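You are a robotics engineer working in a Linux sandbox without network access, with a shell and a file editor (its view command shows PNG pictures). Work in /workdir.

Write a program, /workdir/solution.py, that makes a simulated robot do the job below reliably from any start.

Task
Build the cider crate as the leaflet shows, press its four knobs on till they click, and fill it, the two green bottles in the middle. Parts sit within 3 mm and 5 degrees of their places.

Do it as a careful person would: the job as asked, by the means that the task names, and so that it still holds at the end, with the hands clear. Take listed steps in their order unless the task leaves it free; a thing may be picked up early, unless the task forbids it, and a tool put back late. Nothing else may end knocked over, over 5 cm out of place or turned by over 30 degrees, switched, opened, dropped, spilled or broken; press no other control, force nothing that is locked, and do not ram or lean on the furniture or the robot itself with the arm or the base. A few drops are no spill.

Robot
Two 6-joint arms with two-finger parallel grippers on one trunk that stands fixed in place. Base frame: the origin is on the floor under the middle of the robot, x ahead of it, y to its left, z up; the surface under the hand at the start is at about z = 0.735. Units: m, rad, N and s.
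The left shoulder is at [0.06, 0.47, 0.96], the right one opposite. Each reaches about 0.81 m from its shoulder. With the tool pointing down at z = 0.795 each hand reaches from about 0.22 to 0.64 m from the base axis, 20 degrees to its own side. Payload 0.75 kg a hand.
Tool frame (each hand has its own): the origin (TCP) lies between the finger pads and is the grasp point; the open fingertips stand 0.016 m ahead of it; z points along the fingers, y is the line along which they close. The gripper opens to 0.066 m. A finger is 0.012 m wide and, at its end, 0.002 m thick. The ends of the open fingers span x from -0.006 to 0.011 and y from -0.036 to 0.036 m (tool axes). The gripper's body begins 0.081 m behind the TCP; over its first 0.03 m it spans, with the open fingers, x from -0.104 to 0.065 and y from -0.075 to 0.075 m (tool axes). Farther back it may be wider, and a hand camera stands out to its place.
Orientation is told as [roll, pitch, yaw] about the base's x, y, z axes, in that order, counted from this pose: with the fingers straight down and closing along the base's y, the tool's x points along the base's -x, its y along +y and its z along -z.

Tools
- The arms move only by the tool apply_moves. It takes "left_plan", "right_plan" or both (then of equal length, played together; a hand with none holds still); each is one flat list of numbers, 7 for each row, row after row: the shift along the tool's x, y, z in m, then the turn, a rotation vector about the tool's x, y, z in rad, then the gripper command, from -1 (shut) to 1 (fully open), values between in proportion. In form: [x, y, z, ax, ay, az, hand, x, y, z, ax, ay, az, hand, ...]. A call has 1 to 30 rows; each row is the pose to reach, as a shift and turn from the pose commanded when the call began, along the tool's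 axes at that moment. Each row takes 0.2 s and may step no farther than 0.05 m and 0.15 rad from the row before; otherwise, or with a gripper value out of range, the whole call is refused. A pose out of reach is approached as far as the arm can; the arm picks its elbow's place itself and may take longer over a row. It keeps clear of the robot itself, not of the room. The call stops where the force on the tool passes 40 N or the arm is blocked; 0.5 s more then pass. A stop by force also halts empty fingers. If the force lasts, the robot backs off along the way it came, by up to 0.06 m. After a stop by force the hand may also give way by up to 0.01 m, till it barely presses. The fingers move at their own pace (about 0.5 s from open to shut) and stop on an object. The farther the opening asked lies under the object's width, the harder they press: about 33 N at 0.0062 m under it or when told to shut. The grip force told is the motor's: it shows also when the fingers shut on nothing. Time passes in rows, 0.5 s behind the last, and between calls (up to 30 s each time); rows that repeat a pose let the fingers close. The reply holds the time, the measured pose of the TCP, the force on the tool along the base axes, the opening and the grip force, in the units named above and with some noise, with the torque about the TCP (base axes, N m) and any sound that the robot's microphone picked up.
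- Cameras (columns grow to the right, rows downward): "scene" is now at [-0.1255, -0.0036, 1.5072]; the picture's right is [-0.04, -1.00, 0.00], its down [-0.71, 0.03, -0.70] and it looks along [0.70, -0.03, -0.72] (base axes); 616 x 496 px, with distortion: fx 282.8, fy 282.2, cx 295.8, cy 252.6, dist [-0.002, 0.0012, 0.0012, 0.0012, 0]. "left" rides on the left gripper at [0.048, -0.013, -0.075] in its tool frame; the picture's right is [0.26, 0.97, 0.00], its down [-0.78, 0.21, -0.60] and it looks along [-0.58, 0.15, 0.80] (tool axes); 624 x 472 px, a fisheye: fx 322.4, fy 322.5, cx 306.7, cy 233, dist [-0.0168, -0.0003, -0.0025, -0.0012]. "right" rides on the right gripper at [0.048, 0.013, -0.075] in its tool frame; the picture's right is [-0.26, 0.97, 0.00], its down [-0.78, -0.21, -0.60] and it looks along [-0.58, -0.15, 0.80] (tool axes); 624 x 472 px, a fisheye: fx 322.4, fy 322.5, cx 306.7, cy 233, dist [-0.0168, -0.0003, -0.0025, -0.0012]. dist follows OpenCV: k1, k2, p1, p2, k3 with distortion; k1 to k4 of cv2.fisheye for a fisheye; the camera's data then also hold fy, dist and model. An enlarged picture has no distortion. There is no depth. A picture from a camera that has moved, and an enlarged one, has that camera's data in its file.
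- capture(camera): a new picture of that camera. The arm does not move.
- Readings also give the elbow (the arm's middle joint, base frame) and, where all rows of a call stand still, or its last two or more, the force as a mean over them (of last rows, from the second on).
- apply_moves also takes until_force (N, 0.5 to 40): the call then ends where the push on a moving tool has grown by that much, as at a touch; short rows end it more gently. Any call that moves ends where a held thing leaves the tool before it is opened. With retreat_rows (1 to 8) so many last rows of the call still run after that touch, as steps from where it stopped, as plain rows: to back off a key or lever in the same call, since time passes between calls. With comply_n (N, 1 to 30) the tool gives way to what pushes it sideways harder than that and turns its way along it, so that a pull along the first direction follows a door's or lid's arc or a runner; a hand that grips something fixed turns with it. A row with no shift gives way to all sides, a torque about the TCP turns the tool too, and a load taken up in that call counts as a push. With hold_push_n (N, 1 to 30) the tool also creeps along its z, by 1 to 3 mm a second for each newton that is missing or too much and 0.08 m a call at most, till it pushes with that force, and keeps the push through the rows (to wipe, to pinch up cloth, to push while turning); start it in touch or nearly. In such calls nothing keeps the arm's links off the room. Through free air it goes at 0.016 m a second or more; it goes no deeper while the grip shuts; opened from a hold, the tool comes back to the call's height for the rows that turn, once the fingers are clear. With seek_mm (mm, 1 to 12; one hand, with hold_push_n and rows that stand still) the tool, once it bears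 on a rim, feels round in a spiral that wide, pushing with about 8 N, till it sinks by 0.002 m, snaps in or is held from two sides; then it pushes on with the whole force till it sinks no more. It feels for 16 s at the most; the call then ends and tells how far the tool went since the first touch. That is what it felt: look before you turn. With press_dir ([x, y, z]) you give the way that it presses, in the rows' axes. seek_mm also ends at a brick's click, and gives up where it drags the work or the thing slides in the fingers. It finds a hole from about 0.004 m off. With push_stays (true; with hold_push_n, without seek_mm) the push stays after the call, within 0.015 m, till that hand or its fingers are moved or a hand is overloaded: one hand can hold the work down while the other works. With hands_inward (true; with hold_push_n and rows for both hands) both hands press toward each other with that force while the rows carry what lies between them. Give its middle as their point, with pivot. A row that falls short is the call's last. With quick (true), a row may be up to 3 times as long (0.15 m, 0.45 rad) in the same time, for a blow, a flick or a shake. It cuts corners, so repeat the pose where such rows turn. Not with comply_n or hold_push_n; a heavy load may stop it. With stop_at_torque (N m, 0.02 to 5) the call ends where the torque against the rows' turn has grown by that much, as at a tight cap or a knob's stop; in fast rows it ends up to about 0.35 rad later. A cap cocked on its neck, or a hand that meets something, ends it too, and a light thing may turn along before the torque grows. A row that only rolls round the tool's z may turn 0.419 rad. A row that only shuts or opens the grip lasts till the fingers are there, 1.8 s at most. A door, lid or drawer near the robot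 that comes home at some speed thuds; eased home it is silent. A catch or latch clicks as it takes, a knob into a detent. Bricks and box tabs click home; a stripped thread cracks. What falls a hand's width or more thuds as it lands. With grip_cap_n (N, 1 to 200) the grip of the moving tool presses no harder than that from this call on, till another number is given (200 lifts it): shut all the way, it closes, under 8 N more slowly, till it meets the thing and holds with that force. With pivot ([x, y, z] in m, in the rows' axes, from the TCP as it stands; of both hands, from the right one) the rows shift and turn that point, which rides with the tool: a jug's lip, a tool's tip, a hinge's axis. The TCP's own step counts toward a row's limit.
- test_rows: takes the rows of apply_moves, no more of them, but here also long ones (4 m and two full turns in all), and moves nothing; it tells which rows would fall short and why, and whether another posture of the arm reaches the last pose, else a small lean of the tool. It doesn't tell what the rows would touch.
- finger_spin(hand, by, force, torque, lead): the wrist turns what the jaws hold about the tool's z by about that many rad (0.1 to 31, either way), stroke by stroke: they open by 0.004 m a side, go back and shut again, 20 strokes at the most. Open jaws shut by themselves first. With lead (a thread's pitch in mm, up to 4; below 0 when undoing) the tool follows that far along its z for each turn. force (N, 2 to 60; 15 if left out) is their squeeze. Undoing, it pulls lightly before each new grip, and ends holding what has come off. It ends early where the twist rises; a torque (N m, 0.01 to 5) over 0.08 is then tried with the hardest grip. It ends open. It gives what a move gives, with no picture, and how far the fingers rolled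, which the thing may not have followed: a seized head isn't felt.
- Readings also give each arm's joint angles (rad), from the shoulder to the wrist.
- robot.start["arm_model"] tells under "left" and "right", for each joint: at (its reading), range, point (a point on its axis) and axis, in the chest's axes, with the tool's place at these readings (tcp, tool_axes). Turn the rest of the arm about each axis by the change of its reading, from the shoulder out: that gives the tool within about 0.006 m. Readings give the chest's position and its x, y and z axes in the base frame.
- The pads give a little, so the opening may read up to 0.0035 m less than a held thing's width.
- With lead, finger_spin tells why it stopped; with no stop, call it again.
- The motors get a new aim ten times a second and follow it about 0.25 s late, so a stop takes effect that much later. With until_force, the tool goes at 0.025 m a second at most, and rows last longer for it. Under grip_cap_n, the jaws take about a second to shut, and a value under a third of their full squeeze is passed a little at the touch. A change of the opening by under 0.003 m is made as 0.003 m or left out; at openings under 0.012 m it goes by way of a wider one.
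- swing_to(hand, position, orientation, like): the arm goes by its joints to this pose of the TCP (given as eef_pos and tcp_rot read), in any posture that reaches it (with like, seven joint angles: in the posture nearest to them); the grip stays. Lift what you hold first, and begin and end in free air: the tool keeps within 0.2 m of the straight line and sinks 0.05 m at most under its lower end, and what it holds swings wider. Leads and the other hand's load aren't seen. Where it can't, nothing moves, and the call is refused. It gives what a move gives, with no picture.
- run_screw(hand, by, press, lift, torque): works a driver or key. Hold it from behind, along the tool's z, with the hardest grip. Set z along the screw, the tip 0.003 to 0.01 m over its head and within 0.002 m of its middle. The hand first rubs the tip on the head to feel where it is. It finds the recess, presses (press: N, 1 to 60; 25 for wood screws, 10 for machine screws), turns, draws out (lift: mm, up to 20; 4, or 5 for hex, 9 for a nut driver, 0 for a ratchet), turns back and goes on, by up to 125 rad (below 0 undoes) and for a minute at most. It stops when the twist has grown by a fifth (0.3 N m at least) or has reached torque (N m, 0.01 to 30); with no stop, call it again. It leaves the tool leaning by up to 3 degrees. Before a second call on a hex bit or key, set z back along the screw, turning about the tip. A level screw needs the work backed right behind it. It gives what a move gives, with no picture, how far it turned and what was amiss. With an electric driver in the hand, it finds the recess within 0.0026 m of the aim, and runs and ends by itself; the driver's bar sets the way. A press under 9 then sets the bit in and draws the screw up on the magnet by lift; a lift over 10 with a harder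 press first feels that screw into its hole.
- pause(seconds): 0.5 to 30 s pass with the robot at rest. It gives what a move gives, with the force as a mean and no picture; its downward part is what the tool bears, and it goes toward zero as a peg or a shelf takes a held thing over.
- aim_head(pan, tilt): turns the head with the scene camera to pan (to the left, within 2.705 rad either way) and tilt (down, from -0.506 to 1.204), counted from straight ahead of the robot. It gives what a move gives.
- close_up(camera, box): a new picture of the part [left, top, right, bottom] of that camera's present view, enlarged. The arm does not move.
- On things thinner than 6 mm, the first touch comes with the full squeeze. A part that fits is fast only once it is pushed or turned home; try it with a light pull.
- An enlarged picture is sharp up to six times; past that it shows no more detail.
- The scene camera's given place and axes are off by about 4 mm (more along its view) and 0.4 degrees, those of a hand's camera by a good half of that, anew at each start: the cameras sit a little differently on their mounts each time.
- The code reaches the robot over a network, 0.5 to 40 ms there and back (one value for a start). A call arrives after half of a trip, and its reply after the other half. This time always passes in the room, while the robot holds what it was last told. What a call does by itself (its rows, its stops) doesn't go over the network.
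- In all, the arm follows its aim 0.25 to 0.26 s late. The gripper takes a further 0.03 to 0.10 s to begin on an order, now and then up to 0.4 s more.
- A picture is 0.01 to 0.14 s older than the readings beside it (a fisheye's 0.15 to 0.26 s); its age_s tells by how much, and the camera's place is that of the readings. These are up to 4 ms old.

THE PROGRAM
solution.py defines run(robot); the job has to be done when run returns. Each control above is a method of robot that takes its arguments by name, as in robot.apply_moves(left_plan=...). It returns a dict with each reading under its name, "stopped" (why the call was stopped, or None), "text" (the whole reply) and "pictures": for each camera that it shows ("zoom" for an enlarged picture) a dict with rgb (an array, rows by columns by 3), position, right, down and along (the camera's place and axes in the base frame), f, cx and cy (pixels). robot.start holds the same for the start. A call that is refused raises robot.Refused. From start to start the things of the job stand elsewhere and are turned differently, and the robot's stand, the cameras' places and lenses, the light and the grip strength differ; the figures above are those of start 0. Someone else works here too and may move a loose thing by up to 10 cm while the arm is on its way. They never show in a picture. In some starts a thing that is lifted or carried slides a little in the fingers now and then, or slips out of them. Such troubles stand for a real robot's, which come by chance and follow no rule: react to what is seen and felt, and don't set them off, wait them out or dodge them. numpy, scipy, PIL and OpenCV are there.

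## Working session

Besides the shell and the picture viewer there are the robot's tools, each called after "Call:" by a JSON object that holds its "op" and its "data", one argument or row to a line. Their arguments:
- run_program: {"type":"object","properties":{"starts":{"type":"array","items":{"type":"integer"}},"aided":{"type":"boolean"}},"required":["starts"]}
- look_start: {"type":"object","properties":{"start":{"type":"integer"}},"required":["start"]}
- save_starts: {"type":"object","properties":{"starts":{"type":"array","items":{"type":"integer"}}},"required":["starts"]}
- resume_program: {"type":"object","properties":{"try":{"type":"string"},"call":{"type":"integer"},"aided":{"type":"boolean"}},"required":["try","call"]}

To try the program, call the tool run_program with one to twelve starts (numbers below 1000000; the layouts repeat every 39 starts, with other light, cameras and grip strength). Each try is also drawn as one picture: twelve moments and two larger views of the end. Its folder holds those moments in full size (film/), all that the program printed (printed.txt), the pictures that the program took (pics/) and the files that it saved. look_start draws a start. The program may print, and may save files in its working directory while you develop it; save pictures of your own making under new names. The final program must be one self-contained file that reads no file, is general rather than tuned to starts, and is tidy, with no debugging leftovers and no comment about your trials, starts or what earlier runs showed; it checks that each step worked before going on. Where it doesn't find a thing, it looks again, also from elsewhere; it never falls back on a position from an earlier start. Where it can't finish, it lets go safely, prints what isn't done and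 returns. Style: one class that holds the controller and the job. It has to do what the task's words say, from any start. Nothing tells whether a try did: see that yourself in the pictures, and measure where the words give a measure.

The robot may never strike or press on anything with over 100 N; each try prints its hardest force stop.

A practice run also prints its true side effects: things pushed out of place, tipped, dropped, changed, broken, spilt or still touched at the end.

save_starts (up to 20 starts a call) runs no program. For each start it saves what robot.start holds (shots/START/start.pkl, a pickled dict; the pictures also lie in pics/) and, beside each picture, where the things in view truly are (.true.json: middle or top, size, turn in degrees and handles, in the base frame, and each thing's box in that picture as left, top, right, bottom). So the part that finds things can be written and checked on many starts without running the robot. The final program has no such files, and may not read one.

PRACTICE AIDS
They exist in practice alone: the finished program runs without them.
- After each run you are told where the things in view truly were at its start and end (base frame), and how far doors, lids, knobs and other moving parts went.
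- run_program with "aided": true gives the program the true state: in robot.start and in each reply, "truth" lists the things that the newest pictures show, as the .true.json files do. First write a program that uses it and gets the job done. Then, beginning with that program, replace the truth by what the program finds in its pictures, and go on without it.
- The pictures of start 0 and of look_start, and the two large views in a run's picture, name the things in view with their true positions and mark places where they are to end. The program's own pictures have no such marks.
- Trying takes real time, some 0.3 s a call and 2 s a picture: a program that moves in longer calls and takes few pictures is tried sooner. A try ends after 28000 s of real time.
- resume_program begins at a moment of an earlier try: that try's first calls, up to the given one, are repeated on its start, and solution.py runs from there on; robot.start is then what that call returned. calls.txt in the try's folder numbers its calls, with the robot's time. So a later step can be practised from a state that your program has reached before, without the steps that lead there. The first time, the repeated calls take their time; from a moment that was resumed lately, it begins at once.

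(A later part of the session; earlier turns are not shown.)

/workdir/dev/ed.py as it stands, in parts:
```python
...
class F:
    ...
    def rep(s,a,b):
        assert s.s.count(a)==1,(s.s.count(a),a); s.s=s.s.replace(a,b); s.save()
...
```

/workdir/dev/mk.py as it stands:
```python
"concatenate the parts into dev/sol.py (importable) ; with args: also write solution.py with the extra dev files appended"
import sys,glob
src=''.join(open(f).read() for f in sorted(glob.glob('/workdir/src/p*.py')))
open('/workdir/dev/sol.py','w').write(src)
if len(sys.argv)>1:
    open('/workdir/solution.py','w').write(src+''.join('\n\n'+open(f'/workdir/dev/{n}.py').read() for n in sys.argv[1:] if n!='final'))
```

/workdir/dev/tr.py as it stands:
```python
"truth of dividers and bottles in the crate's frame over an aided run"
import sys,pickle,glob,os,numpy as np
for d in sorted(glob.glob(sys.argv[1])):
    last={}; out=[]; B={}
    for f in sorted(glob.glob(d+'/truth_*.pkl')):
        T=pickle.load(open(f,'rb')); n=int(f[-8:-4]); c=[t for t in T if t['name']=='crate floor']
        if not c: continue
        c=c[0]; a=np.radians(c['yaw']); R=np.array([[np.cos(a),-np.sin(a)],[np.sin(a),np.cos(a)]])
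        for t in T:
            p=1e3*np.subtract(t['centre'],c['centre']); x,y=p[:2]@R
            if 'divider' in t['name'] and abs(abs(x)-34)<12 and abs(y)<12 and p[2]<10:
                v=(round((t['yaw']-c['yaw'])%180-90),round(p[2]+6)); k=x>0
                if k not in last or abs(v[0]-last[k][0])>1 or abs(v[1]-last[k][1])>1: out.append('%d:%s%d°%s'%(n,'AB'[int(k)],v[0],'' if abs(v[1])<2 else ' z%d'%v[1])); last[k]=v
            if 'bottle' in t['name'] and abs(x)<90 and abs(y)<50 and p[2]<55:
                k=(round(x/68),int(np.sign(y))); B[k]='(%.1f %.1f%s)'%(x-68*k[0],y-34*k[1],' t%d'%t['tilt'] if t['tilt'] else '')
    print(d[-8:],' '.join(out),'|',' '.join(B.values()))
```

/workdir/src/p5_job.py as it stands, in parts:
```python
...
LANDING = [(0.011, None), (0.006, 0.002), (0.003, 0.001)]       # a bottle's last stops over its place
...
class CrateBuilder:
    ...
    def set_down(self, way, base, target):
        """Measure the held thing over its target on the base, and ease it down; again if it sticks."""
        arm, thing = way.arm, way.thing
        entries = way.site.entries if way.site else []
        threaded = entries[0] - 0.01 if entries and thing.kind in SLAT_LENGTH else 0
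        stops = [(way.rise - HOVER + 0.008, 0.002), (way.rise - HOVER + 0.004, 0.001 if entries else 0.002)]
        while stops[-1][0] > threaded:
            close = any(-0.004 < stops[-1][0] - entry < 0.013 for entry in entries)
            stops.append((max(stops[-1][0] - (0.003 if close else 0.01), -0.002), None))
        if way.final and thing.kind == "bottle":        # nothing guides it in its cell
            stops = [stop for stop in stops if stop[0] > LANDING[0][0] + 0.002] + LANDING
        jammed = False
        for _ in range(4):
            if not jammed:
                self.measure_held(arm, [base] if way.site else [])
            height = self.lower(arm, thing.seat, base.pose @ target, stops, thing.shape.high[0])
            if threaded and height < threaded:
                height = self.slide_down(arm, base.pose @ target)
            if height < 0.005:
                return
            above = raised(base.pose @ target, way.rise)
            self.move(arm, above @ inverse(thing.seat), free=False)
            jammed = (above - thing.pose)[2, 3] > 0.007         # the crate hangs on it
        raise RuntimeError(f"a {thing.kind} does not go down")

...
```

```bash
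cd /workdir && cat dev/t13.py; python dev/t13.py 2>&1 | tail -50 | cut -c1-200
```

```text
import glob,re
for d in sorted(glob.glob('/workdir/runs/0*')):
    try: L=open(d+'/log.txt').read().split('\n')
    except Exception: continue
    way=''; k=0; out=[]; tot=0; since=0
    for l in L:
        if ' WAY ' in l: way=l.split('WAY')[1].split()[:2]; k+=1; since=0
        if 'rows z' in l: since+=1; z=re.search(r'z ([\d.]+)',l)[1]
        if 'STOPPED' in l and 'left the tool' in l: out.append('%s#%d(row %s, move %d, z %s)'%(way[1] if way else '?',k,re.search(r'row (\d+)',l)[1],since,z))
    if k>8 or out: print(d[14:],k,*out)
037_start130 31
037_start131 28 short#6(row 6, move 5, z 19.9) short#12(row 6, move 5, z 20.6)
038_start132 31 long#13(row 5, move 5, z 46.1) long#14(row 6, move 5, z 19.2)
038_start133 27 bottle#21(row 6, move 5, z 162.0)
038_start134 27
038_start136 26
038_start137 27
038_start138 28
038_start141 29 short#10(row 6, move 4, z 20.4) bottle#24(row 4, move 5, z 185.1)
038_start142 28 short#11(row 6, move 4, z 20.8)
038_start143 25
038_start145 24
038_start146 27 bottle#20(row 6, move 5, z 175.6) bottle#26(row 9, move 5, z 182.6)
038_start147 10 crate#4(row 14, move 5, z 81.0) divider#6(row 11, move 6, z 91.5)
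039_start149 27
039_start152 36
039_start153 27
039_start155 24
039_start156 13 short#7(row 9, move 8, z 38.9) short#8(row 13, move 6, z 40.1)
039_start157 25
039_start158 29
039_start161 28
039_start172 31 short#6(row 8, move 6, z 45.8) long#9(row 7, move 5, z 46.2) short#15(row 6, move 4, z 21.3)
039_start185 28 bottle#22(row 6, move 4, z 163.6)
039_start186 26
039_start190 37 long#2(row 6, move 4, z 20.6) long#3(row 5, move 5, z 41.7) bottle#26(row 6, move 6, z 163.7)
042_start200 30
042_start201 29 long#15(row 6, move 7, z 21.1)
042_start202 28
042_start203 28
042_start204 29
042_start205 25
042_start206 26
042_start207 25 bottle#23(row 6, move 4, z 162.4)
042_start208 29 short#4(row 7, move 6, z 44.3) bottle#23(row 6, move 4, z 162.5)
042_start209 28
042_start210 24
042_start211 26
043_start212 25 short#6(row 4, move 6, z 47.3)
043_start213 28
043_start214 25
043_start215 28 short#7(row 5, move 6, z 42.9) short#13(row 5, move 8, z 46.3)
043_start216 24
043_start217 27
043_start218 27 bottle#23(row 9, move 5, z 159.7)
043_start219 30 short#8(row 19, move 8, z 48.1) long#18(row 6, move 5, z 42.9)
043_start220 31 bottle#22(row 6, move 4, z 163.6)
043_start221 25
043_start222 27
043_start223 26
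```

```bash
cd /workdir && cat > /tmp/e.py <<'EOF'
import sys
sys.path.insert(0,'/workdir/dev')
from ed import *
f=F('src/p5_job.py')
f.rep('''        jammed = False
        for _ in range(4):''','''        down, jammed = LANDING[0][0] if entries and thing.kind == "bottle" else 0.005, False
        for _ in range(4):''')
f.rep('''            if height < 0.005:
                return
            above''','''            if height < down:
                return
            above''')
EOF
python /tmp/e.py; cat dev/ed.py; python dev/mk.py dbg x3; sed -n '/def set_down/,/does not go down/p' solution.py
```

```text
"tiny edit helper: from ed import *; f=F('src/..'); f.rep(a,b); f.between(a,b,new); f.save()"
class F:
    def __init__(s,p): s.p='/workdir/'+p; s.s=open(s.p).read()
    def rep(s,a,b):
        assert s.s.count(a)==1,(s.s.count(a),a); s.s=s.s.replace(a,b); s.save()
    def between(s,a,b,new):
        i=s.s.index(a); j=s.s.index(b,i+1) if b else len(s.s); s.s=s.s[:i]+new+s.s[j:]; s.save()
    def save(s): open(s.p,'w').write(s.s)
    def set_down(self, way, base, target):
        """Measure the held thing over its target on the base, and ease it down; again if it sticks."""
        arm, thing = way.arm, way.thing
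        entries = way.site.entries if way.site else []
        threaded = entries[0] - 0.01 if entries and thing.kind in SLAT_LENGTH else 0
        stops = [(way.rise - HOVER + 0.008, 0.002), (way.rise - HOVER + 0.004, 0.001 if entries else 0.002)]
        while stops[-1][0] > threaded:
            close = any(-0.004 < stops[-1][0] - entry < 0.013 for entry in entries)
            stops.append((max(stops[-1][0] - (0.003 if close else 0.01), -0.002), None))
        if way.final and thing.kind == "bottle":        # nothing guides it in its cell
            stops = [stop for stop in stops if stop[0] > LANDING[0][0] + 0.002] + LANDING
        down, jammed = LANDING[0][0] if entries and thing.kind == "bottle" else 0.005, False
        for _ in range(4):
            if not jammed:
                self.measure_held(arm, [base] if way.site else [])
            height = self.lower(arm, thing.seat, base.pose @ target, stops, thing.shape.high[0])
            if threaded and height < threaded:
                height = self.slide_down(arm, base.pose @ target)
            if height < down:
                return
            above = raised(base.pose @ target, way.rise)
            self.move(arm, above @ inverse(thing.seat), free=False)
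            jammed = (above - thing.pose)[2, 3] > 0.007         # the crate hangs on it
        raise RuntimeError(f"a {thing.kind} does not go down")
```

Call:
{"op": "run_program", "data": {
  "starts": [224,225,226,227,228,229,230,231,232,233,234,235],
  "aided": true
}}

```text
start 224: the program ran to its end; ended at 1283 s after 896 calls; force stops 0; side effects: none; picture: runs/044_start224/film.png
truly, at the start (base frame, m): crate floor middle [0.504, -0.018, 0.785], turned -89.0 degrees; short slat middle [0.536, 0.184, 0.744], turned 16.0 degrees; long slat middle [0.272, 0.304, 0.744], turned -84.0 degrees; short slat middle [0.484, 0.258, 0.744], turned 1.0 degrees; long slat middle [0.332, 0.322, 0.744], turned -87.0 degrees; short slat middle [0.569, 0.327, 0.744], turned -15.0 degrees; long slat middle [0.278, 0.014, 0.744], turned -81.0 degrees; short slat middle [0.472, 0.387, 0.744], turned 180.0 degrees; long slat middle [0.379, 0.024, 0.744], turned -88.0 degrees; cross divider middle [0.34, -0.18, 0.773], turned 0.0 degrees; cross divider middle [0.34, -0.23, 0.773], turned 0.0 degrees; stubby cider bottle middle [0.48, -0.202, 0.82], turned 173.0 degrees; stubby apple juice bottle middle [0.489, -0.286, 0.82], turned -109.0 degrees; stubby cider bottle middle [0.429, -0.404, 0.82], turned -14.0 degrees; stubby cider bottle middle [0.686, -0.31, 0.82], turned 32.0 degrees; stubby apple juice bottle middle [0.596, -0.268, 0.82], turned -107.0 degrees
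truly, at the end (base frame, m): crate floor middle [0.389, 0.01, 0.785], turned -168.0 degrees; short slat middle [0.496, 0.033, 0.758], turned -78.0 degrees; long slat middle [0.372, 0.085, 0.812], turned 12.0 degrees; short slat middle [0.28, -0.012, 0.758], turned -78.0 degrees; long slat middle [0.373, 0.085, 0.776], turned 12.0 degrees; short slat middle [0.497, 0.033, 0.794], turned -78.0 degrees; long slat middle [0.404, -0.064, 0.812], turned 12.0 degrees; short slat middle [0.28, -0.013, 0.794], turned 102.0 degrees; long slat middle [0.404, -0.065, 0.776], turned -168.0 degrees; cross divider middle [0.355, 0.003, 0.779], turned 102.0 degrees; cross divider middle [0.422, 0.017, 0.779], turned 102.0 degrees; stubby cider bottle middle [0.447, 0.058, 0.834], turned -176.0 degrees; stubby apple juice bottle middle [0.381, 0.045, 0.834], turned -127.0 degrees; stubby cider bottle middle [0.314, 0.029, 0.834], turned -3.0 degrees; stubby cider bottle middle [0.33, -0.039, 0.834], turned 40.0 degrees; stubby apple juice bottle middle [0.395, -0.023, 0.834], turned -96.0 degrees
The crate is built, its knobs have clicked and it is filled.
real 1995 s, in calls 1790 s; open sites 0

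start 225: the program ran to its end; ended at 1473 s after 1004 calls; force stops 0; side effects: none; picture: runs/044_start225/film.png
truly, at the start (base frame, m): crate floor middle [0.53, 0.11, 0.785], turned -84.0 degrees; short slat middle [0.493, 0.284, 0.744], turned 8.0 degrees; long slat middle [0.26, 0.384, 0.744], turned -90.0 degrees; short slat middle [0.524, 0.355, 0.744], turned -175.0 degrees; long slat middle [0.359, 0.391, 0.744], turned -86.0 degrees; short slat middle [0.453, 0.505, 0.744], turned -105.0 degrees; long slat middle [0.306, 0.249, 0.744], turned -89.0 degrees; short slat middle [0.548, 0.553, 0.744], turned -91.0 degrees; long slat middle [0.356, 0.108, 0.744], turned -86.0 degrees; cross divider middle [0.34, -0.08, 0.773], turned 0.0 degrees; cross divider middle [0.34, -0.13, 0.773], turned 0.0 degrees; stubby cider bottle middle [0.453, -0.086, 0.82], turned -95.0 degrees; stubby apple juice bottle middle [0.469, -0.199, 0.82], turned -95.0 degrees; stubby cider bottle middle [0.497, -0.308, 0.82], turned -91.0 degrees; stubby cider bottle middle [0.57, -0.096, 0.82], turned -29.0 degrees; stubby apple juice bottle middle [0.65, -0.193, 0.82], turned -102.0 degrees
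truly, at the end (base frame, m): crate floor middle [0.386, 0.088, 0.785], turned -2.0 degrees; short slat middle [0.496, 0.084, 0.758], turned 88.0 degrees; long slat middle [0.383, 0.011, 0.812], turned 178.0 degrees; short slat middle [0.275, 0.093, 0.758], turned 88.0 degrees; long slat middle [0.382, 0.012, 0.776], turned -2.0 degrees; short slat middle [0.276, 0.093, 0.794], turned 88.0 degrees; long slat middle [0.389, 0.163, 0.776], turned -2.0 degrees; short slat middle [0.496, 0.084, 0.794], turned 88.0 degrees; long slat middle [0.389, 0.164, 0.812], turned -2.0 degrees; cross divider middle [0.42, 0.086, 0.779], turned -93.0 degrees; cross divider middle [0.352, 0.09, 0.779], turned 86.0 degrees; stubby cider bottle middle [0.451, 0.05, 0.834], turned 22.0 degrees; stubby apple juice bottle middle [0.387, 0.121, 0.834], turned -37.0 degrees; stubby cider bottle middle [0.456, 0.121, 0.834], turned -138.0 degrees; stubby cider bottle middle [0.317, 0.055, 0.834], turned -16.0 degrees; stubby apple juice bottle middle [0.384, 0.053, 0.834], turned -74.0 degrees
Looking anew: a bottle is not where it was
The crate is built, its knobs have clicked and it is filled.
real 2106 s, in calls 1849 s; open sites 0

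start 226: the program ran to its end; ended at 1255 s after 852 calls; force stops 0; side effects: none; picture: runs/044_start226/film.png
truly, at the start (base frame, m): crate floor middle [0.514, -0.03, 0.785], turned -102.0 degrees; short slat middle [0.566, 0.142, 0.744], turned 1.0 degrees; long slat middle [0.25, 0.271, 0.744], turned 89.0 degrees; short slat middle [0.498, 0.197, 0.744], turned 1.0 degrees; long slat middle [0.339, 0.294, 0.744], turned 109.0 degrees; short slat middle [0.509, 0.258, 0.744], turned -13.0 degrees; long slat middle [0.294, -0.05, 0.744], turned -82.0 degrees; short slat middle [0.547, 0.364, 0.744], turned -162.0 degrees; long slat middle [0.362, 0.016, 0.744], turned -91.0 degrees; cross divider middle [0.34, -0.23, 0.773], turned 0.0 degrees; cross divider middle [0.34, -0.28, 0.773], turned 0.0 degrees; stubby cider bottle middle [0.491, -0.269, 0.82], turned -93.0 degrees; stubby apple juice bottle middle [0.474, -0.348, 0.82], turned -83.0 degrees; stubby cider bottle middle [0.404, -0.447, 0.82], turned -113.0 degrees; stubby cider bottle middle [0.663, -0.348, 0.82], turned -138.0 degrees; stubby apple juice bottle middle [0.571, -0.302, 0.82], turned -88.0 degrees
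truly, at the end (base frame, m): crate floor middle [0.331, -0.032, 0.785], turned -90.0 degrees; short slat middle [0.33, -0.143, 0.758], turned 0.0 degrees; long slat middle [0.407, -0.033, 0.812], turned -90.0 degrees; short slat middle [0.331, -0.142, 0.794], turned 180.0 degrees; long slat middle [0.255, -0.032, 0.812], turned 90.0 degrees; short slat middle [0.332, 0.078, 0.794], turned 0.0 degrees; long slat middle [0.407, -0.033, 0.776], turned -90.0 degrees; short slat middle [0.331, 0.078, 0.758], turned 180.0 degrees; long slat middle [0.254, -0.032, 0.776], turned -90.0 degrees; cross divider middle [0.331, -0.066, 0.779], turned -1.0 degrees; cross divider middle [0.332, 0.001, 0.779], turned 0.0 degrees; stubby cider bottle middle [0.367, 0.035, 0.834], turned -49.0 degrees; stubby apple juice bottle middle [0.297, -0.032, 0.834], turned 52.0 degrees; stubby cider bottle middle [0.365, -0.101, 0.834], turned -23.0 degrees; stubby cider bottle middle [0.297, -0.1, 0.834], turned -78.0 degrees; stubby apple juice bottle middle [0.365, -0.033, 0.834], turned -29.0 degrees
Looking anew: a bottle is not where it was
The crate is built, its knobs have clicked and it is filled.
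real 1756 s, in calls 1578 s; open sites 0

start 227: the program ran to its end; ended at 1236 s after 823 calls; force stops 0; side effects: none; picture: runs/044_start227/film.png
truly, at the start (base frame, m): crate floor middle [0.528, 0.022, 0.785], turned -104.0 degrees; short slat middle [0.523, 0.2, 0.744], turned -4.0 degrees; long slat middle [0.402, 0.325, 0.744], turned -91.0 degrees; short slat middle [0.58, 0.25, 0.744], turned 1.0 degrees; long slat middle [0.315, 0.348, 0.744], turned 104.0 degrees; short slat middle [0.686, 0.36, 0.744], turned -61.0 degrees; long slat middle [0.291, -0.007, 0.744], turned 91.0 degrees; short slat middle [0.518, 0.47, 0.744], turned -108.0 degrees; long slat middle [0.365, 0.04, 0.744], turned -87.0 degrees; cross divider middle [0.34, -0.18, 0.773], turned 0.0 degrees; cross divider middle [0.34, -0.23, 0.773], turned 0.0 degrees; stubby cider bottle middle [0.466, -0.189, 0.82], turned -105.0 degrees; stubby apple juice bottle middle [0.491, -0.298, 0.82], turned -171.0 degrees; stubby cider bottle middle [0.475, -0.387, 0.82], turned -46.0 degrees; stubby cider bottle middle [0.567, -0.212, 0.82], turned 50.0 degrees; stubby apple juice bottle middle [0.679, -0.316, 0.82], turned 93.0 degrees
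truly, at the end (base frame, m): crate floor middle [0.363, 0.031, 0.785], turned -180.0 degrees; short slat middle [0.473, 0.031, 0.758], turned -90.0 degrees; long slat middle [0.363, 0.108, 0.776], turned 0.0 degrees; short slat middle [0.253, 0.03, 0.794], turned -90.0 degrees; long slat middle [0.363, 0.108, 0.812], turned -180.0 degrees; short slat middle [0.473, 0.031, 0.794], turned -90.0 degrees; long slat middle [0.364, -0.045, 0.776], turned 0.0 degrees; short slat middle [0.253, 0.03, 0.758], turned 91.0 degrees; long slat middle [0.363, -0.045, 0.812], turned -180.0 degrees; cross divider middle [0.328, 0.03, 0.779], turned 90.0 degrees; cross divider middle [0.397, 0.031, 0.779], turned 90.0 degrees; stubby cider bottle middle [0.432, -0.004, 0.834], turned -60.0 degrees; stubby apple juice bottle middle [0.363, 0.064, 0.834], turned -80.0 degrees; stubby cider bottle middle [0.294, 0.064, 0.834], turned -46.0 degrees; stubby cider bottle middle [0.295, -0.003, 0.834], turned 54.0 degrees; stubby apple juice bottle middle [0.363, -0.003, 0.834], turned -174.0 degrees
Looking anew: the left arm was stopped: stopped in row 6 (left hand): the held thing left the tool; the commanded pose is now the measured one
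Looking anew: a bottle was off its place
The crate is built, its knobs have clicked and it is filled.
real 1796 s, in calls 1581 s; open sites 0

start 228: the program ran to its end; ended at 1439 s after 956 calls; force stops 0; side effects: none; picture: runs/044_start228/film.png
truly, at the start (base frame, m): crate floor middle [0.548, 0.145, 0.785], turned -91.0 degrees; short slat middle [0.551, 0.324, 0.744], turned 4.0 degrees; long slat middle [0.263, 0.38, 0.744], turned -89.0 degrees; short slat middle [0.647, 0.543, 0.744], turned -70.0 degrees; long slat middle [0.371, 0.432, 0.744], turned -83.0 degrees; short slat middle [0.503, 0.384, 0.744], turned -6.0 degrees; long slat middle [0.283, 0.089, 0.744], turned -82.0 degrees; short slat middle [0.506, 0.509, 0.744], turned -72.0 degrees; long slat middle [0.355, 0.109, 0.744], turned 94.0 degrees; cross divider middle [0.34, -0.08, 0.773], turned 0.0 degrees; cross divider middle [0.34, -0.13, 0.773], turned 0.0 degrees; stubby cider bottle middle [0.542, -0.048, 0.82], turned -101.0 degrees; stubby apple juice bottle middle [0.455, -0.207, 0.82], turned -5.0 degrees; stubby cider bottle middle [0.45, -0.311, 0.82], turned 48.0 degrees; stubby cider bottle middle [0.714, -0.219, 0.82], turned 158.0 degrees; stubby apple juice bottle middle [0.597, -0.203, 0.82], turned -106.0 degrees
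truly, at the end (base frame, m): crate floor middle [0.367, 0.097, 0.785], turned -2.0 degrees; short slat middle [0.257, 0.101, 0.794], turned -92.0 degrees; long slat middle [0.369, 0.173, 0.812], turned -2.0 degrees; short slat middle [0.477, 0.093, 0.794], turned -92.0 degrees; long slat middle [0.363, 0.021, 0.776], turned -2.0 degrees; short slat middle [0.256, 0.102, 0.758], turned -92.0 degrees; long slat middle [0.364, 0.021, 0.812], turned 178.0 degrees; short slat middle [0.477, 0.093, 0.758], turned 88.0 degrees; long slat middle [0.37, 0.173, 0.776], turned 178.0 degrees; cross divider middle [0.401, 0.095, 0.779], turned 87.0 degrees; cross divider middle [0.333, 0.098, 0.779], turned 90.0 degrees; stubby cider bottle middle [0.432, 0.059, 0.834], turned -120.0 degrees; stubby apple juice bottle middle [0.368, 0.131, 0.834], turned 173.0 degrees; stubby cider bottle middle [0.436, 0.128, 0.834], turned -60.0 degrees; stubby cider bottle middle [0.296, 0.066, 0.834], turned 155.0 degrees; stubby apple juice bottle middle [0.367, 0.062, 0.834], turned -64.0 degrees
The crate is built, its knobs have clicked and it is filled.
real 2140 s, in calls 1872 s; open sites 0

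start 229: the program ran to its end; ended at 1499 s after 998 calls; force stops 0; side effects: none; picture: runs/044_start229/film.png
truly, at the start (base frame, m): crate floor middle [0.614, 0.122, 0.785], turned -1.0 degrees; short slat middle [0.636, 0.247, 0.744], turned 0.0 degrees; long slat middle [0.4, 0.373, 0.744], turned -91.0 degrees; short slat middle [0.628, 0.314, 0.744], turned -1.0 degrees; long slat middle [0.45, 0.38, 0.744], turned -95.0 degrees; short slat middle [0.639, 0.466, 0.744], turned 58.0 degrees; long slat middle [0.385, 0.09, 0.744], turned -95.0 degrees; short slat middle [0.536, 0.432, 0.744], turned -102.0 degrees; long slat middle [0.445, 0.054, 0.744], turned -92.0 degrees; cross divider middle [0.44, -0.13, 0.773], turned 0.0 degrees; cross divider middle [0.44, -0.18, 0.773], turned 0.0 degrees; stubby cider bottle middle [0.568, -0.149, 0.82], turned -106.0 degrees; stubby apple juice bottle middle [0.574, -0.255, 0.82], turned -90.0 degrees; stubby cider bottle middle [0.59, -0.374, 0.82], turned -87.0 degrees; stubby cider bottle middle [0.661, -0.103, 0.82], turned -110.0 degrees; stubby apple juice bottle middle [0.755, -0.252, 0.82], turned -125.0 degrees
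truly, at the end (base frame, m): crate floor middle [0.409, 0.102, 0.785], turned -91.0 degrees; short slat middle [0.407, -0.009, 0.794], turned -1.0 degrees; long slat middle [0.485, 0.1, 0.812], turned -91.0 degrees; short slat middle [0.41, 0.212, 0.794], turned -1.0 degrees; long slat middle [0.332, 0.102, 0.812], turned -91.0 degrees; short slat middle [0.407, -0.009, 0.758], turned -1.0 degrees; long slat middle [0.332, 0.102, 0.776], turned -91.0 degrees; short slat middle [0.409, 0.212, 0.758], turned 179.0 degrees; long slat middle [0.485, 0.101, 0.776], turned -90.0 degrees; cross divider middle [0.409, 0.135, 0.779], turned 1.0 degrees; cross divider middle [0.408, 0.068, 0.779], turned 1.0 degrees; stubby cider bottle middle [0.374, 0.168, 0.834], turned -92.0 degrees; stubby apple juice bottle middle [0.443, 0.1, 0.834], turned -1.0 degrees; stubby cider bottle middle [0.443, 0.17, 0.834], turned -87.0 degrees; stubby cider bottle middle [0.375, 0.033, 0.834], turned -139.0 degrees; stubby apple juice bottle middle [0.374, 0.103, 0.834], turned -94.0 degrees
Looking anew: the left arm was stopped: stopped in row 10 (left hand): the held thing left the tool; the commanded pose is now the measured one
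Looking anew: a bottle is not where it was
The crate is built, its knobs have clicked and it is filled.
real 2264 s, in calls 1967 s; open sites 0

start 230: the program ran to its end; ended at 1470 s after 955 calls; force stops 0; side effects: none; picture: runs/044_start230/film.png
truly, at the start (base frame, m): crate floor middle [0.552, 0.129, 0.785], turned -92.0 degrees; short slat middle [0.676, 0.305, 0.744], turned 2.0 degrees; long slat middle [0.348, 0.424, 0.744], turned -85.0 degrees; short slat middle [0.587, 0.361, 0.744], turned 0.0 degrees; long slat middle [0.416, 0.428, 0.744], turned -95.0 degrees; short slat middle [0.645, 0.425, 0.744], turned -4.0 degrees; long slat middle [0.327, 0.138, 0.744], turned -98.0 degrees; short slat middle [0.669, 0.533, 0.744], turned -170.0 degrees; long slat middle [0.419, 0.117, 0.744], turned -84.0 degrees; cross divider middle [0.39, -0.08, 0.773], turned 0.0 degrees; cross divider middle [0.39, -0.13, 0.773], turned 0.0 degrees; stubby cider bottle middle [0.501, -0.1, 0.82], turned -81.0 degrees; stubby apple juice bottle middle [0.546, -0.189, 0.82], turned -95.0 degrees; stubby cider bottle middle [0.506, -0.319, 0.82], turned -156.0 degrees; stubby cider bottle middle [0.623, -0.081, 0.82], turned -72.0 degrees; stubby apple juice bottle middle [0.657, -0.199, 0.82], turned -149.0 degrees
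truly, at the end (base frame, m): crate floor middle [0.381, 0.106, 0.785], turned -90.0 degrees; short slat middle [0.382, -0.004, 0.794], turned 0.0 degrees; long slat middle [0.458, 0.107, 0.812], turned -90.0 degrees; short slat middle [0.381, 0.217, 0.758], turned 0.0 degrees; long slat middle [0.305, 0.105, 0.812], turned -89.0 degrees; short slat middle [0.382, -0.004, 0.758], turned 0.0 degrees; long slat middle [0.305, 0.106, 0.776], turned -90.0 degrees; short slat middle [0.381, 0.216, 0.794], turned -179.0 degrees; long slat middle [0.458, 0.106, 0.776], turned -90.0 degrees; cross divider middle [0.381, 0.073, 0.779], turned 1.0 degrees; cross divider middle [0.381, 0.141, 0.779], turned 3.0 degrees; stubby cider bottle middle [0.347, 0.174, 0.834], turned 9.0 degrees; stubby apple juice bottle middle [0.414, 0.108, 0.834], turned -3.0 degrees; stubby cider bottle middle [0.415, 0.174, 0.834], turned 85.0 degrees; stubby cider bottle middle [0.349, 0.038, 0.834], turned -88.0 degrees; stubby apple juice bottle middle [0.346, 0.105, 0.834], turned -148.0 degrees
Looking anew: a crate is not where it was
The crate is built, its knobs have clicked and it is filled.
real 2320 s, in calls 1934 s; open sites 0

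start 231: the program ran to its end; ended at 1022 s after 525 calls; force stops 1, the hardest at 62 N; side effects: none; picture: runs/044_start231/film.png
truly, at the start (base frame, m): crate floor middle [0.511, 0.08, 0.785], turned -82.0 degrees; short slat middle [0.52, 0.25, 0.744], turned 0.0 degrees; long slat middle [0.287, 0.33, 0.744], turned 93.0 degrees; short slat middle [0.549, 0.304, 0.744], turned 175.0 degrees; long slat middle [0.452, 0.487, 0.744], turned -174.0 degrees; short slat middle [0.47, 0.376, 0.744], turned -2.0 degrees; long slat middle [0.315, 0.057, 0.744], turned -90.0 degrees; short slat middle [0.535, 0.429, 0.744], turned 4.0 degrees; long slat middle [0.374, 0.039, 0.744], turned -88.0 degrees; cross divider middle [0.34, -0.13, 0.773], turned 0.0 degrees; cross divider middle [0.34, -0.18, 0.773], turned 0.0 degrees; stubby cider bottle middle [0.505, -0.156, 0.82], turned -90.0 degrees; stubby apple juice bottle middle [0.492, -0.233, 0.82], turned -92.0 degrees; stubby cider bottle middle [0.466, -0.336, 0.82], turned -42.0 degrees; stubby cider bottle middle [0.6, -0.153, 0.82], turned 145.0 degrees; stubby apple juice bottle middle [0.661, -0.247, 0.82], turned -43.0 degrees
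truly, at the end (base frame, m): crate floor middle [0.409, 0.44, 0.785], turned -97.0 degrees; short slat middle [0.422, 0.549, 0.794], turned 173.0 degrees; long slat middle [0.334, 0.448, 0.812], turned 83.0 degrees; short slat middle [0.397, 0.33, 0.794], turned -7.0 degrees; long slat middle [0.485, 0.431, 0.776], turned 83.0 degrees; short slat middle [0.396, 0.33, 0.758], turned -7.0 degrees; long slat middle [0.485, 0.431, 0.812], turned -96.0 degrees; short slat middle [0.422, 0.549, 0.758], turned 174.0 degrees; long slat middle [0.334, 0.448, 0.776], turned -97.0 degrees; cross divider middle [0.414, 0.473, 0.779], turned -7.0 degrees; cross divider middle [0.406, 0.406, 0.779], turned -7.0 degrees; stubby cider bottle middle [0.505, -0.156, 0.82], turned -90.0 degrees; stubby apple juice bottle middle [0.492, -0.233, 0.82], turned -92.0 degrees; stubby cider bottle middle [0.466, -0.336, 0.82], turned -42.0 degrees; stubby cider bottle middle [0.6, -0.153, 0.82], turned 145.0 degrees; stubby apple juice bottle middle [0.661, -0.247, 0.82], turned -43.0 degrees
Looking anew: the right arm was stopped: stopped in row 8 (right hand): the held thing left the tool; the commanded pose is now the measured one
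Looking anew: the right arm was stopped: stopped in row 6 (right hand): the held thing left the tool; the commanded pose is now the measured one
Looking anew: a long is not where it was
Looking anew: a crate is not where it was
Looking anew: the crate is not to be seen
Looking anew: the crate is not to be seen
Looking anew: the crate is not to be seen
Looking anew: the crate is not to be seen
Looking anew: the crate is not to be seen
Stopped: the crate is not to be seen. Knobs not pressed home: 0. Not in place: 4 x knob, 6 x bottle
real 2845 s, in calls 2343 s; open sites 10

start 232: the program ran to its end; ended at 1285 s after 847 calls; force stops 0; side effects: none; picture: runs/044_start232/film.png
truly, at the start (base frame, m): crate floor middle [0.596, -0.061, 0.785], turned 86.0 degrees; short slat middle [0.51, 0.158, 0.744], turned 3.0 degrees; long slat middle [0.337, 0.286, 0.744], turned -95.0 degrees; short slat middle [0.574, 0.215, 0.744], turned 0.0 degrees; long slat middle [0.391, 0.395, 0.744], turned -89.0 degrees; short slat middle [0.687, 0.265, 0.744], turned -4.0 degrees; long slat middle [0.355, -0.033, 0.744], turned -69.0 degrees; short slat middle [0.564, 0.398, 0.744], turned -130.0 degrees; long slat middle [0.452, -0.024, 0.744], turned -91.0 degrees; cross divider middle [0.39, -0.23, 0.773], turned 0.0 degrees; cross divider middle [0.39, -0.28, 0.773], turned 0.0 degrees; stubby cider bottle middle [0.55, -0.269, 0.82], turned -90.0 degrees; stubby apple juice bottle middle [0.539, -0.35, 0.82], turned 80.0 degrees; stubby cider bottle middle [0.435, -0.362, 0.82], turned 99.0 degrees; stubby cider bottle middle [0.742, -0.358, 0.82], turned -94.0 degrees; stubby apple juice bottle middle [0.647, -0.266, 0.82], turned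 -69.0 degrees
truly, at the end (base frame, m): crate floor middle [0.41, -0.034, 0.785], turned 75.0 degrees; short slat middle [0.438, 0.072, 0.758], turned -15.0 degrees; long slat middle [0.336, -0.015, 0.812], turned -105.0 degrees; short slat middle [0.438, 0.073, 0.794], turned -15.0 degrees; long slat middle [0.484, -0.053, 0.812], turned 75.0 degrees; short slat middle [0.382, -0.141, 0.794], turned -15.0 degrees; long slat middle [0.483, -0.054, 0.776], turned -105.0 degrees; short slat middle [0.382, -0.141, 0.758], turned 165.0 degrees; long slat middle [0.336, -0.015, 0.776], turned -105.0 degrees; cross divider middle [0.401, -0.068, 0.779], turned 163.0 degrees; cross divider middle [0.418, -0.001, 0.779], turned 165.0 degrees; stubby cider bottle middle [0.459, 0.023, 0.834], turned -14.0 degrees; stubby apple juice bottle middle [0.442, -0.044, 0.834], turned 125.0 degrees; stubby cider bottle middle [0.425, -0.109, 0.834], turned 175.0 degrees; stubby cider bottle middle [0.359, -0.093, 0.834], turned -123.0 degrees; stubby apple juice bottle middle [0.378, -0.027, 0.834], turned -80.0 degrees
Looking anew: there is no way to bring a short to its place
The crate is built, its knobs have clicked and it is filled.
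real 2028 s, in calls 1745 s; open sites 0

start 233: the program ran to its end; ended at 1396 s after 916 calls; force stops 0; side effects: none; picture: runs/044_start233/film.png
truly, at the start (base frame, m): crate floor middle [0.513, 0.047, 0.785], turned -92.0 degrees; short slat middle [0.621, 0.252, 0.744], turned -15.0 degrees; long slat middle [0.525, 0.445, 0.744], turned -1.0 degrees; short slat middle [0.383, 0.313, 0.744], turned 77.0 degrees; long slat middle [0.312, 0.42, 0.744], turned -93.0 degrees; short slat middle [0.52, 0.312, 0.744], turned 0.0 degrees; long slat middle [0.282, -0.023, 0.744], turned -99.0 degrees; short slat middle [0.566, 0.393, 0.744], turned -1.0 degrees; long slat middle [0.369, 0.079, 0.744], turned -96.0 degrees; cross divider middle [0.34, -0.18, 0.773], turned 0.0 degrees; cross divider middle [0.34, -0.23, 0.773], turned 0.0 degrees; stubby cider bottle middle [0.5, -0.213, 0.82], turned -100.0 degrees; stubby apple juice bottle middle [0.537, -0.301, 0.82], turned -101.0 degrees; stubby cider bottle middle [0.48, -0.391, 0.82], turned -100.0 degrees; stubby cider bottle middle [0.592, -0.215, 0.82], turned -93.0 degrees; stubby apple juice bottle middle [0.693, -0.314, 0.82], turned 44.0 degrees
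truly, at the end (base frame, m): crate floor middle [0.388, 0.006, 0.785], turned 14.0 degrees; short slat middle [0.281, -0.02, 0.794], turned -76.0 degrees; long slat middle [0.37, 0.081, 0.776], turned 14.0 degrees; short slat middle [0.495, 0.034, 0.758], turned -76.0 degrees; long slat middle [0.369, 0.08, 0.812], turned 14.0 degrees; short slat middle [0.496, 0.033, 0.794], turned -76.0 degrees; long slat middle [0.407, -0.068, 0.776], turned -166.0 degrees; short slat middle [0.281, -0.021, 0.758], turned -76.0 degrees; long slat middle [0.407, -0.068, 0.812], turned -166.0 degrees; cross divider middle [0.422, 0.015, 0.779], turned 104.0 degrees; cross divider middle [0.356, -0.001, 0.779], turned 104.0 degrees; stubby cider bottle middle [0.446, 0.057, 0.834], turned 18.0 degrees; stubby apple juice bottle middle [0.38, 0.04, 0.834], turned -46.0 degrees; stubby cider bottle middle [0.463, -0.009, 0.834], turned -101.0 degrees; stubby cider bottle middle [0.331, -0.042, 0.834], turned -108.0 degrees; stubby apple juice bottle middle [0.397, -0.026, 0.834], turned 57.0 degrees
Looking anew: a long is not where it was
Looking anew: the left arm was stopped: stopped in row 4 (left hand): the held thing left the tool; the commanded pose is now the measured one
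Looking anew: a bottle was off its place
The crate is built, its knobs have clicked and it is filled.
real 2040 s, in calls 1832 s; open sites 0

start 234: the program ran to its end; ended at 848 s after 436 calls; force stops 0; side effects: none; picture: runs/044_start234/film.png
truly, at the start (base frame, m): crate floor middle [0.517, 0.026, 0.785], turned -96.0 degrees; short slat middle [0.532, 0.208, 0.744], turned 0.0 degrees; long slat middle [0.273, 0.27, 0.744], turned -93.0 degrees; short slat middle [0.516, 0.261, 0.744], turned 1.0 degrees; long slat middle [0.351, 0.31, 0.744], turned 105.0 degrees; short slat middle [0.52, 0.312, 0.744], turned 0.0 degrees; long slat middle [0.277, -0.005, 0.744], turned -88.0 degrees; short slat middle [0.598, 0.43, 0.744], turned -78.0 degrees; long slat middle [0.374, 0.042, 0.744], turned -86.0 degrees; cross divider middle [0.34, -0.18, 0.773], turned 0.0 degrees; cross divider middle [0.34, -0.23, 0.773], turned 0.0 degrees; stubby cider bottle middle [0.464, -0.202, 0.82], turned -102.0 degrees; stubby apple juice bottle middle [0.511, -0.296, 0.82], turned -77.0 degrees; stubby cider bottle middle [0.471, -0.39, 0.82], turned 147.0 degrees; stubby cider bottle middle [0.58, -0.191, 0.82], turned -66.0 degrees; stubby apple juice bottle middle [0.608, -0.301, 0.82], turned 98.0 degrees
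truly, at the end (base frame, m): 
Looking anew: the left arm was stopped: stopped in row 4 (left hand): the held thing left the tool; the commanded pose is now the measured one
Looking anew: the left arm was stopped: stopped in row 5 (left hand): the held thing left the tool; the commanded pose is now the measured one
Looking anew: a long is not where it was
Looking anew: there is no way to bring a short to its place
Looking anew: there is no way to bring a short to its place
Looking anew: there is no way to bring a short to its place
Looking anew: there is no way to bring a short to its place
Looking anew: there is no way to bring a short to its place
Looking anew: there is no way to bring a short to its place
Stopped: there is no way to bring a short to its place. Knobs not pressed home: 0. Not in place: 2 x short, 2 x long, 4 x knob, 6 x bottle
real 1350 s, in calls 843 s; open sites 14

start 235: the program ran to its end; ended at 1264 s after 837 calls; force stops 0; side effects: none; picture: runs/044_start235/film.png
truly, at the start (base frame, m): crate floor middle [0.498, 0.023, 0.785], turned 96.0 degrees; short slat middle [0.529, 0.204, 0.744], turned -4.0 degrees; long slat middle [0.293, 0.274, 0.744], turned -88.0 degrees; short slat middle [0.517, 0.269, 0.744], turned 4.0 degrees; long slat middle [0.465, 0.449, 0.744], turned -9.0 degrees; short slat middle [0.52, 0.312, 0.744], turned 0.0 degrees; long slat middle [0.292, -0.007, 0.744], turned 101.0 degrees; short slat middle [0.66, 0.362, 0.744], turned 6.0 degrees; long slat middle [0.36, 0.041, 0.744], turned -93.0 degrees; cross divider middle [0.34, -0.18, 0.773], turned 0.0 degrees; cross divider middle [0.34, -0.23, 0.773], turned 0.0 degrees; stubby cider bottle middle [0.484, -0.182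, 0.82], turned -87.0 degrees; stubby apple juice bottle middle [0.477, -0.29, 0.82], turned -100.0 degrees; stubby cider bottle middle [0.492, -0.38, 0.82], turned -96.0 degrees; stubby cider bottle middle [0.588, -0.185, 0.82], turned -53.0 degrees; stubby apple juice bottle middle [0.64, -0.301, 0.82], turned -129.0 degrees
truly, at the end (base frame, m): crate floor middle [0.369, 0.024, 0.785], turned 179.0 degrees; short slat middle [0.258, 0.026, 0.758], turned -91.0 degrees; long slat middle [0.371, 0.1, 0.812], turned -2.0 degrees; short slat middle [0.479, 0.021, 0.758], turned -92.0 degrees; long slat middle [0.371, 0.1, 0.776], turned -1.0 degrees; short slat middle [0.259, 0.027, 0.794], turned -92.0 degrees; long slat middle [0.366, -0.053, 0.776], turned 179.0 degrees; short slat middle [0.479, 0.021, 0.794], turned -91.0 degrees; long slat middle [0.367, -0.053, 0.812], turned 179.0 degrees; cross divider middle [0.335, 0.024, 0.779], turned 88.0 degrees; cross divider middle [0.403, 0.022, 0.779], turned 88.0 degrees; stubby cider bottle middle [0.439, 0.056, 0.834], turned 17.0 degrees; stubby apple juice bottle middle [0.369, 0.057, 0.834], turned -27.0 degrees; stubby cider bottle middle [0.437, -0.014, 0.834], turned -97.0 degrees; stubby cider bottle middle [0.3, -0.009, 0.834], turned -54.0 degrees; stubby apple juice bottle middle [0.366, -0.011, 0.834], turned -133.0 degrees
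Looking anew: a knob does not click
The crate is built, its knobs have clicked and it is filled.
real 1854 s, in calls 1680 s; open sites 0
```

```bash
cd /workdir && python dev/tr.py 'runs/044_*' | cut -c1-200; grep -E "WAY|TROUBLE|STATION|SURVEY|STOPPED|DRAG" runs/044_start231/log.txt | cut -c1-210 | sed 's/ tilt 0.0//g; s/0.7350 yaw//g'
```

```text
start224 115:B0° 150:A-2° 833:A0° | (-0.1 1.7) (1.3 -0.9) (0.5 -1.9) (1.4 -0.2) (1.0 -0.5)
start225 115:A0° 155:B0° 942:A-2° | (0.2 -1.4) (0.8 1.4) (-0.2 -1.0) (-1.7 -1.7) (-0.8 -1.0)
start226 134:B-1° 162:A0° | (1.0 2.0) (1.0 -0.0) (-0.0 -0.0) (1.0 -0.0) (0.0 -0.0)
start227 113:B0° 142:A0° | (-0.0 1.0) (-1.0 1.0) (1.0 1.0) (0.0 0.0) (0.0 -0.0)
start228 118:A0° 152:B0° 762:A4° 902:A2° | (-1.9 0.5) (-0.1 -0.6) (-0.2 0.0) (-1.7 -1.7) (1.2 -1.0)
start229 107:A0° 156:B-1° 189:B1° 328:A2° 747:B-1° 894:B2° | (1.6 1.2) (-0.6 -1.2) (2.6 -2.1) (1.4 0.0) (-0.4 -1.0)
start230 125:B0° 154:A0° 702:B-2° 792:A3° 882:B1° | (0.0 2.0) (0.0 -0.0) (0.0 -0.0) (-2.0 -1.0) (1.0 -1.0)
start231 390:A0° 390:B0° 470:A0° z4 470:B-1° z-5 | 
start232 109:A0° 139:B0° 692:A-2° 692:B3° 724:B0° | (-0.3 1.4) (-1.4 0.5) (-1.5 -1.3) (-0.6 0.1) (-2.2 -0.0)
start233 112:B-1° 141:A0° | (-2.1 -1.1) (0.6 1.5) (1.1 1.3) (0.5 0.9) (1.0 0.8) (1.1 1.2)
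start234 136:B0° 172:A0° | 
start235 113:B0° 145:A-1° | (0.4 0.2) (-1.4 0.8) (0.6 1.0) (-0.7 2.8) (2.4 1.0)
[7 6s] SURVEY head [-0.1 -2.7 -7.6 10.2 -3.6  3.4] new 23 gone [] moved [] missing []
[15 32s] STATION  (0.3660 0.0380  0.0) 35.3 4 35 137 436 1715
[15 32s] WAY right long - RELAY cost 3.4 lean 20 (0.3750 0.0407  -87.9) (0.5400 -0.4250  -90.0)
[36 88s] WAY right long - RELAY cost 3.5 lean 10 (0.3155 0.0578  -89.4) (0.3900 -0.5250  -120.0)
   !! call 45 apply_moves STOPPED stopped in row 8 (right hand): the held thing left the tool; the commanded pose is now the measured one
[46 108s] TROUBLE RuntimeError('the right arm was stopped: stopped in row 8 (right hand): the held thing left the tool; the commanded pose is now the measured one') 
[56 120s] SURVEY head [ 0.2 -2.1 -7.5 10.8 -3.9  3.4] new [('long', '(0.2853 0.0178  -108.8)')] gone [('long', '(0.2904 0.0099  -89.5)')] moved [('long', [8.9, -8.1])] miss
[56 120s] STATION  (0.3660 0.0380  0.0) 32.0 4 32 134 336 P42
[56 120s] WAY right long - RELAY cost 3.2 lean 0 (0.2853 0.0178  -108.8) (0.3900 -0.4750  150.0)
   !! call 64 apply_moves STOPPED stopped in row 6 (right hand): the held thing left the tool; the commanded pose is now the measured one
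[65 166s] TROUBLE RuntimeError('the right arm was stopped: stopped in row 6 (right hand): the held thing left the tool; the commanded pose is now the measured one') 
[75 180s] SURVEY head [ 0.2 -2.1 -7.5 10.8 -3.9  3.4] new [] gone [] moved [] missing []
[75 180s] STATION  (0.3660 0.0380  0.0) 33.9 4 34 134 336 P42
[75 180s] WAY left long - RELAY cost 3.9 lean 0 (0.2818 0.0184  -110.4) (0.5150 0.6000  -30.0)
[96 242s] WAY left crate - RELAY cost 1.3 lean 35 (0.5120 0.0811  -81.9) (0.3660 0.0380  -0.0)
[121 279s] TROUBLE RuntimeError('a long is not where it was') 
[131 290s] SURVEY head [ 1.1 -3.1 -7.9  9.6 -4.8  3.7] new [('long', '(0.5159 0.6014  -30.5)')] gone [] moved [] missing []
[131 290s] STATION  (0.3661 0.0366  -0.4) 23.7 4 24 325 P24 625
[131 290s] WAY right divider (0, 0.034, 0)  cost 0.7 lean 12 (0.3409 -0.1795 0.7430 yaw -179.8) (0.4001 0.0363 0.7490 yaw -90.4)
[161 359s] WAY right divider (0, -0.034, 0)  cost 0.5 lean 12 (0.3409 -0.1294 0.7430 yaw -179.8) (0.3315 0.0366 0.7490 yaw -90.3)
[190 395s] WAY left short (1, -0.11, 0)  cost 1.1 lean 10 (0.5355 0.4312  -175.9) (0.2556 0.0375 0.7490 yaw 89.6)
[224 446s] WAY left short (1, 0.11, 0)  cost 2.9 lean 0 (0.4707 0.3777  178.1) (0.4733 0.0357 0.7490 yaw -90.5)
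[259 490s] WAY right long (2, 0, -0.076)  cost 0.1 lean 0 (0.5401 -0.4261  -89.8) (0.3658 -0.0388 0.7670 yaw -0.7)
[293 541s] WAY left long (2, 0, 0.076)  cost 0.1 lean 0 (0.4522 0.4892  -173.5) (0.3693 0.1113 0.7670 yaw 179.3)
[324 586s] WAY left short (3, -0.11, 0)  cost 0.5 lean 0 (0.5209 0.2518  179.9) (0.2587 0.0397 0.7851 yaw 89.3)
[351 619s] WAY left short (3, 0.11, 0)  cost 0.7 lean 20 (0.5498 0.3062  -5.0) (0.4778 0.0375 0.7851 yaw -90.5)
[378 653s] WAY left long (4, 0, 0.076)  cost 0.0 lean 0 (0.5159 0.6014  -30.5) (0.3686 0.1146 0.8031 yaw -0.5)
[404 689s] WAY left long (4, 0, -0.076)  cost 1.2 lean 20 (0.2879 0.3318  -87.0) (0.3680 -0.0375 0.8031 yaw -0.6)
[432 725s] WAY right knob (5, -0.11, -0.076) RELAY cost 2.7 lean 0 (0.3247 -0.2667  -0.0) (0.2588 -0.0408 0.8211 yaw -0.5)
[456 766s] WAY left knob (5, 0.11, 0.076)  cost 0.7 lean 12 (0.2590 -0.0407 0.8211 yaw -0.4) (0.4800 0.1098 0.8211 yaw -0.4)
[470 792s] TROUBLE RuntimeError('a crate is not where it was') 
[479 804s] SURVEY head [ 1.1 -3.1 -7.9  9.6 -4.8  3.7] new [] gone [] moved [('crate', [-13.0, 0.1])] missing []
[479 804s] TROUBLE in recover RuntimeError('the crate is not to be seen')
[486 839s] SURVEY head [ 1.1 -3.1 -7.9  9.6 -4.8  3.7] new [] gone [] moved [('crate', [-6.7, 0.3])] missing []
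[486 839s] TROUBLE in recover RuntimeError('the crate is not to be seen')
[493 873s] SURVEY head [ 1.1 -3.1 -7.9  9.6 -4.8  3.7] new [] gone [] moved [('crate', [-10.5, 0.6])] missing []
[493 873s] TROUBLE in recover RuntimeError('the crate is not to be seen')
[501 905s] SURVEY head [ 1.1 -3.1 -7.9  9.6 -4.8  3.7] new [] gone [] moved [('crate', [10.4, -0.4])] missing []
[501 905s] TROUBLE in recover RuntimeError('the crate is not to be seen')
[508 939s] SURVEY head [ 1.1 -3.1 -7.9  9.6 -4.8  3.7] new [] gone [] moved [] missing []
[508 939s] TROUBLE in recover RuntimeError('the crate is not to be seen')
[515 974s] SURVEY head [ 1.1 -3.1 -7.9  9.6 -4.8  3.7] new [] gone [] moved [('crate', [-10.6, 3.3])] missing []
[515 974s] TROUBLE in recover RuntimeError('the crate is not to be seen')
[515 974s] WAY left knob - RELAY cost 4.5 lean 12 (0.2469 0.5490 1.0675 yaw 0.2 tilt 13.8) (0.3400 0.5500  -60.0)
   !! call 517 apply_moves STOPPED stopped in row 3 (left hand): the force on the tool passed its limit at 62 N (the readings are from after the stop); the commanded pose is now the measured one
```

View /workdir/runs/044_start231/film.png

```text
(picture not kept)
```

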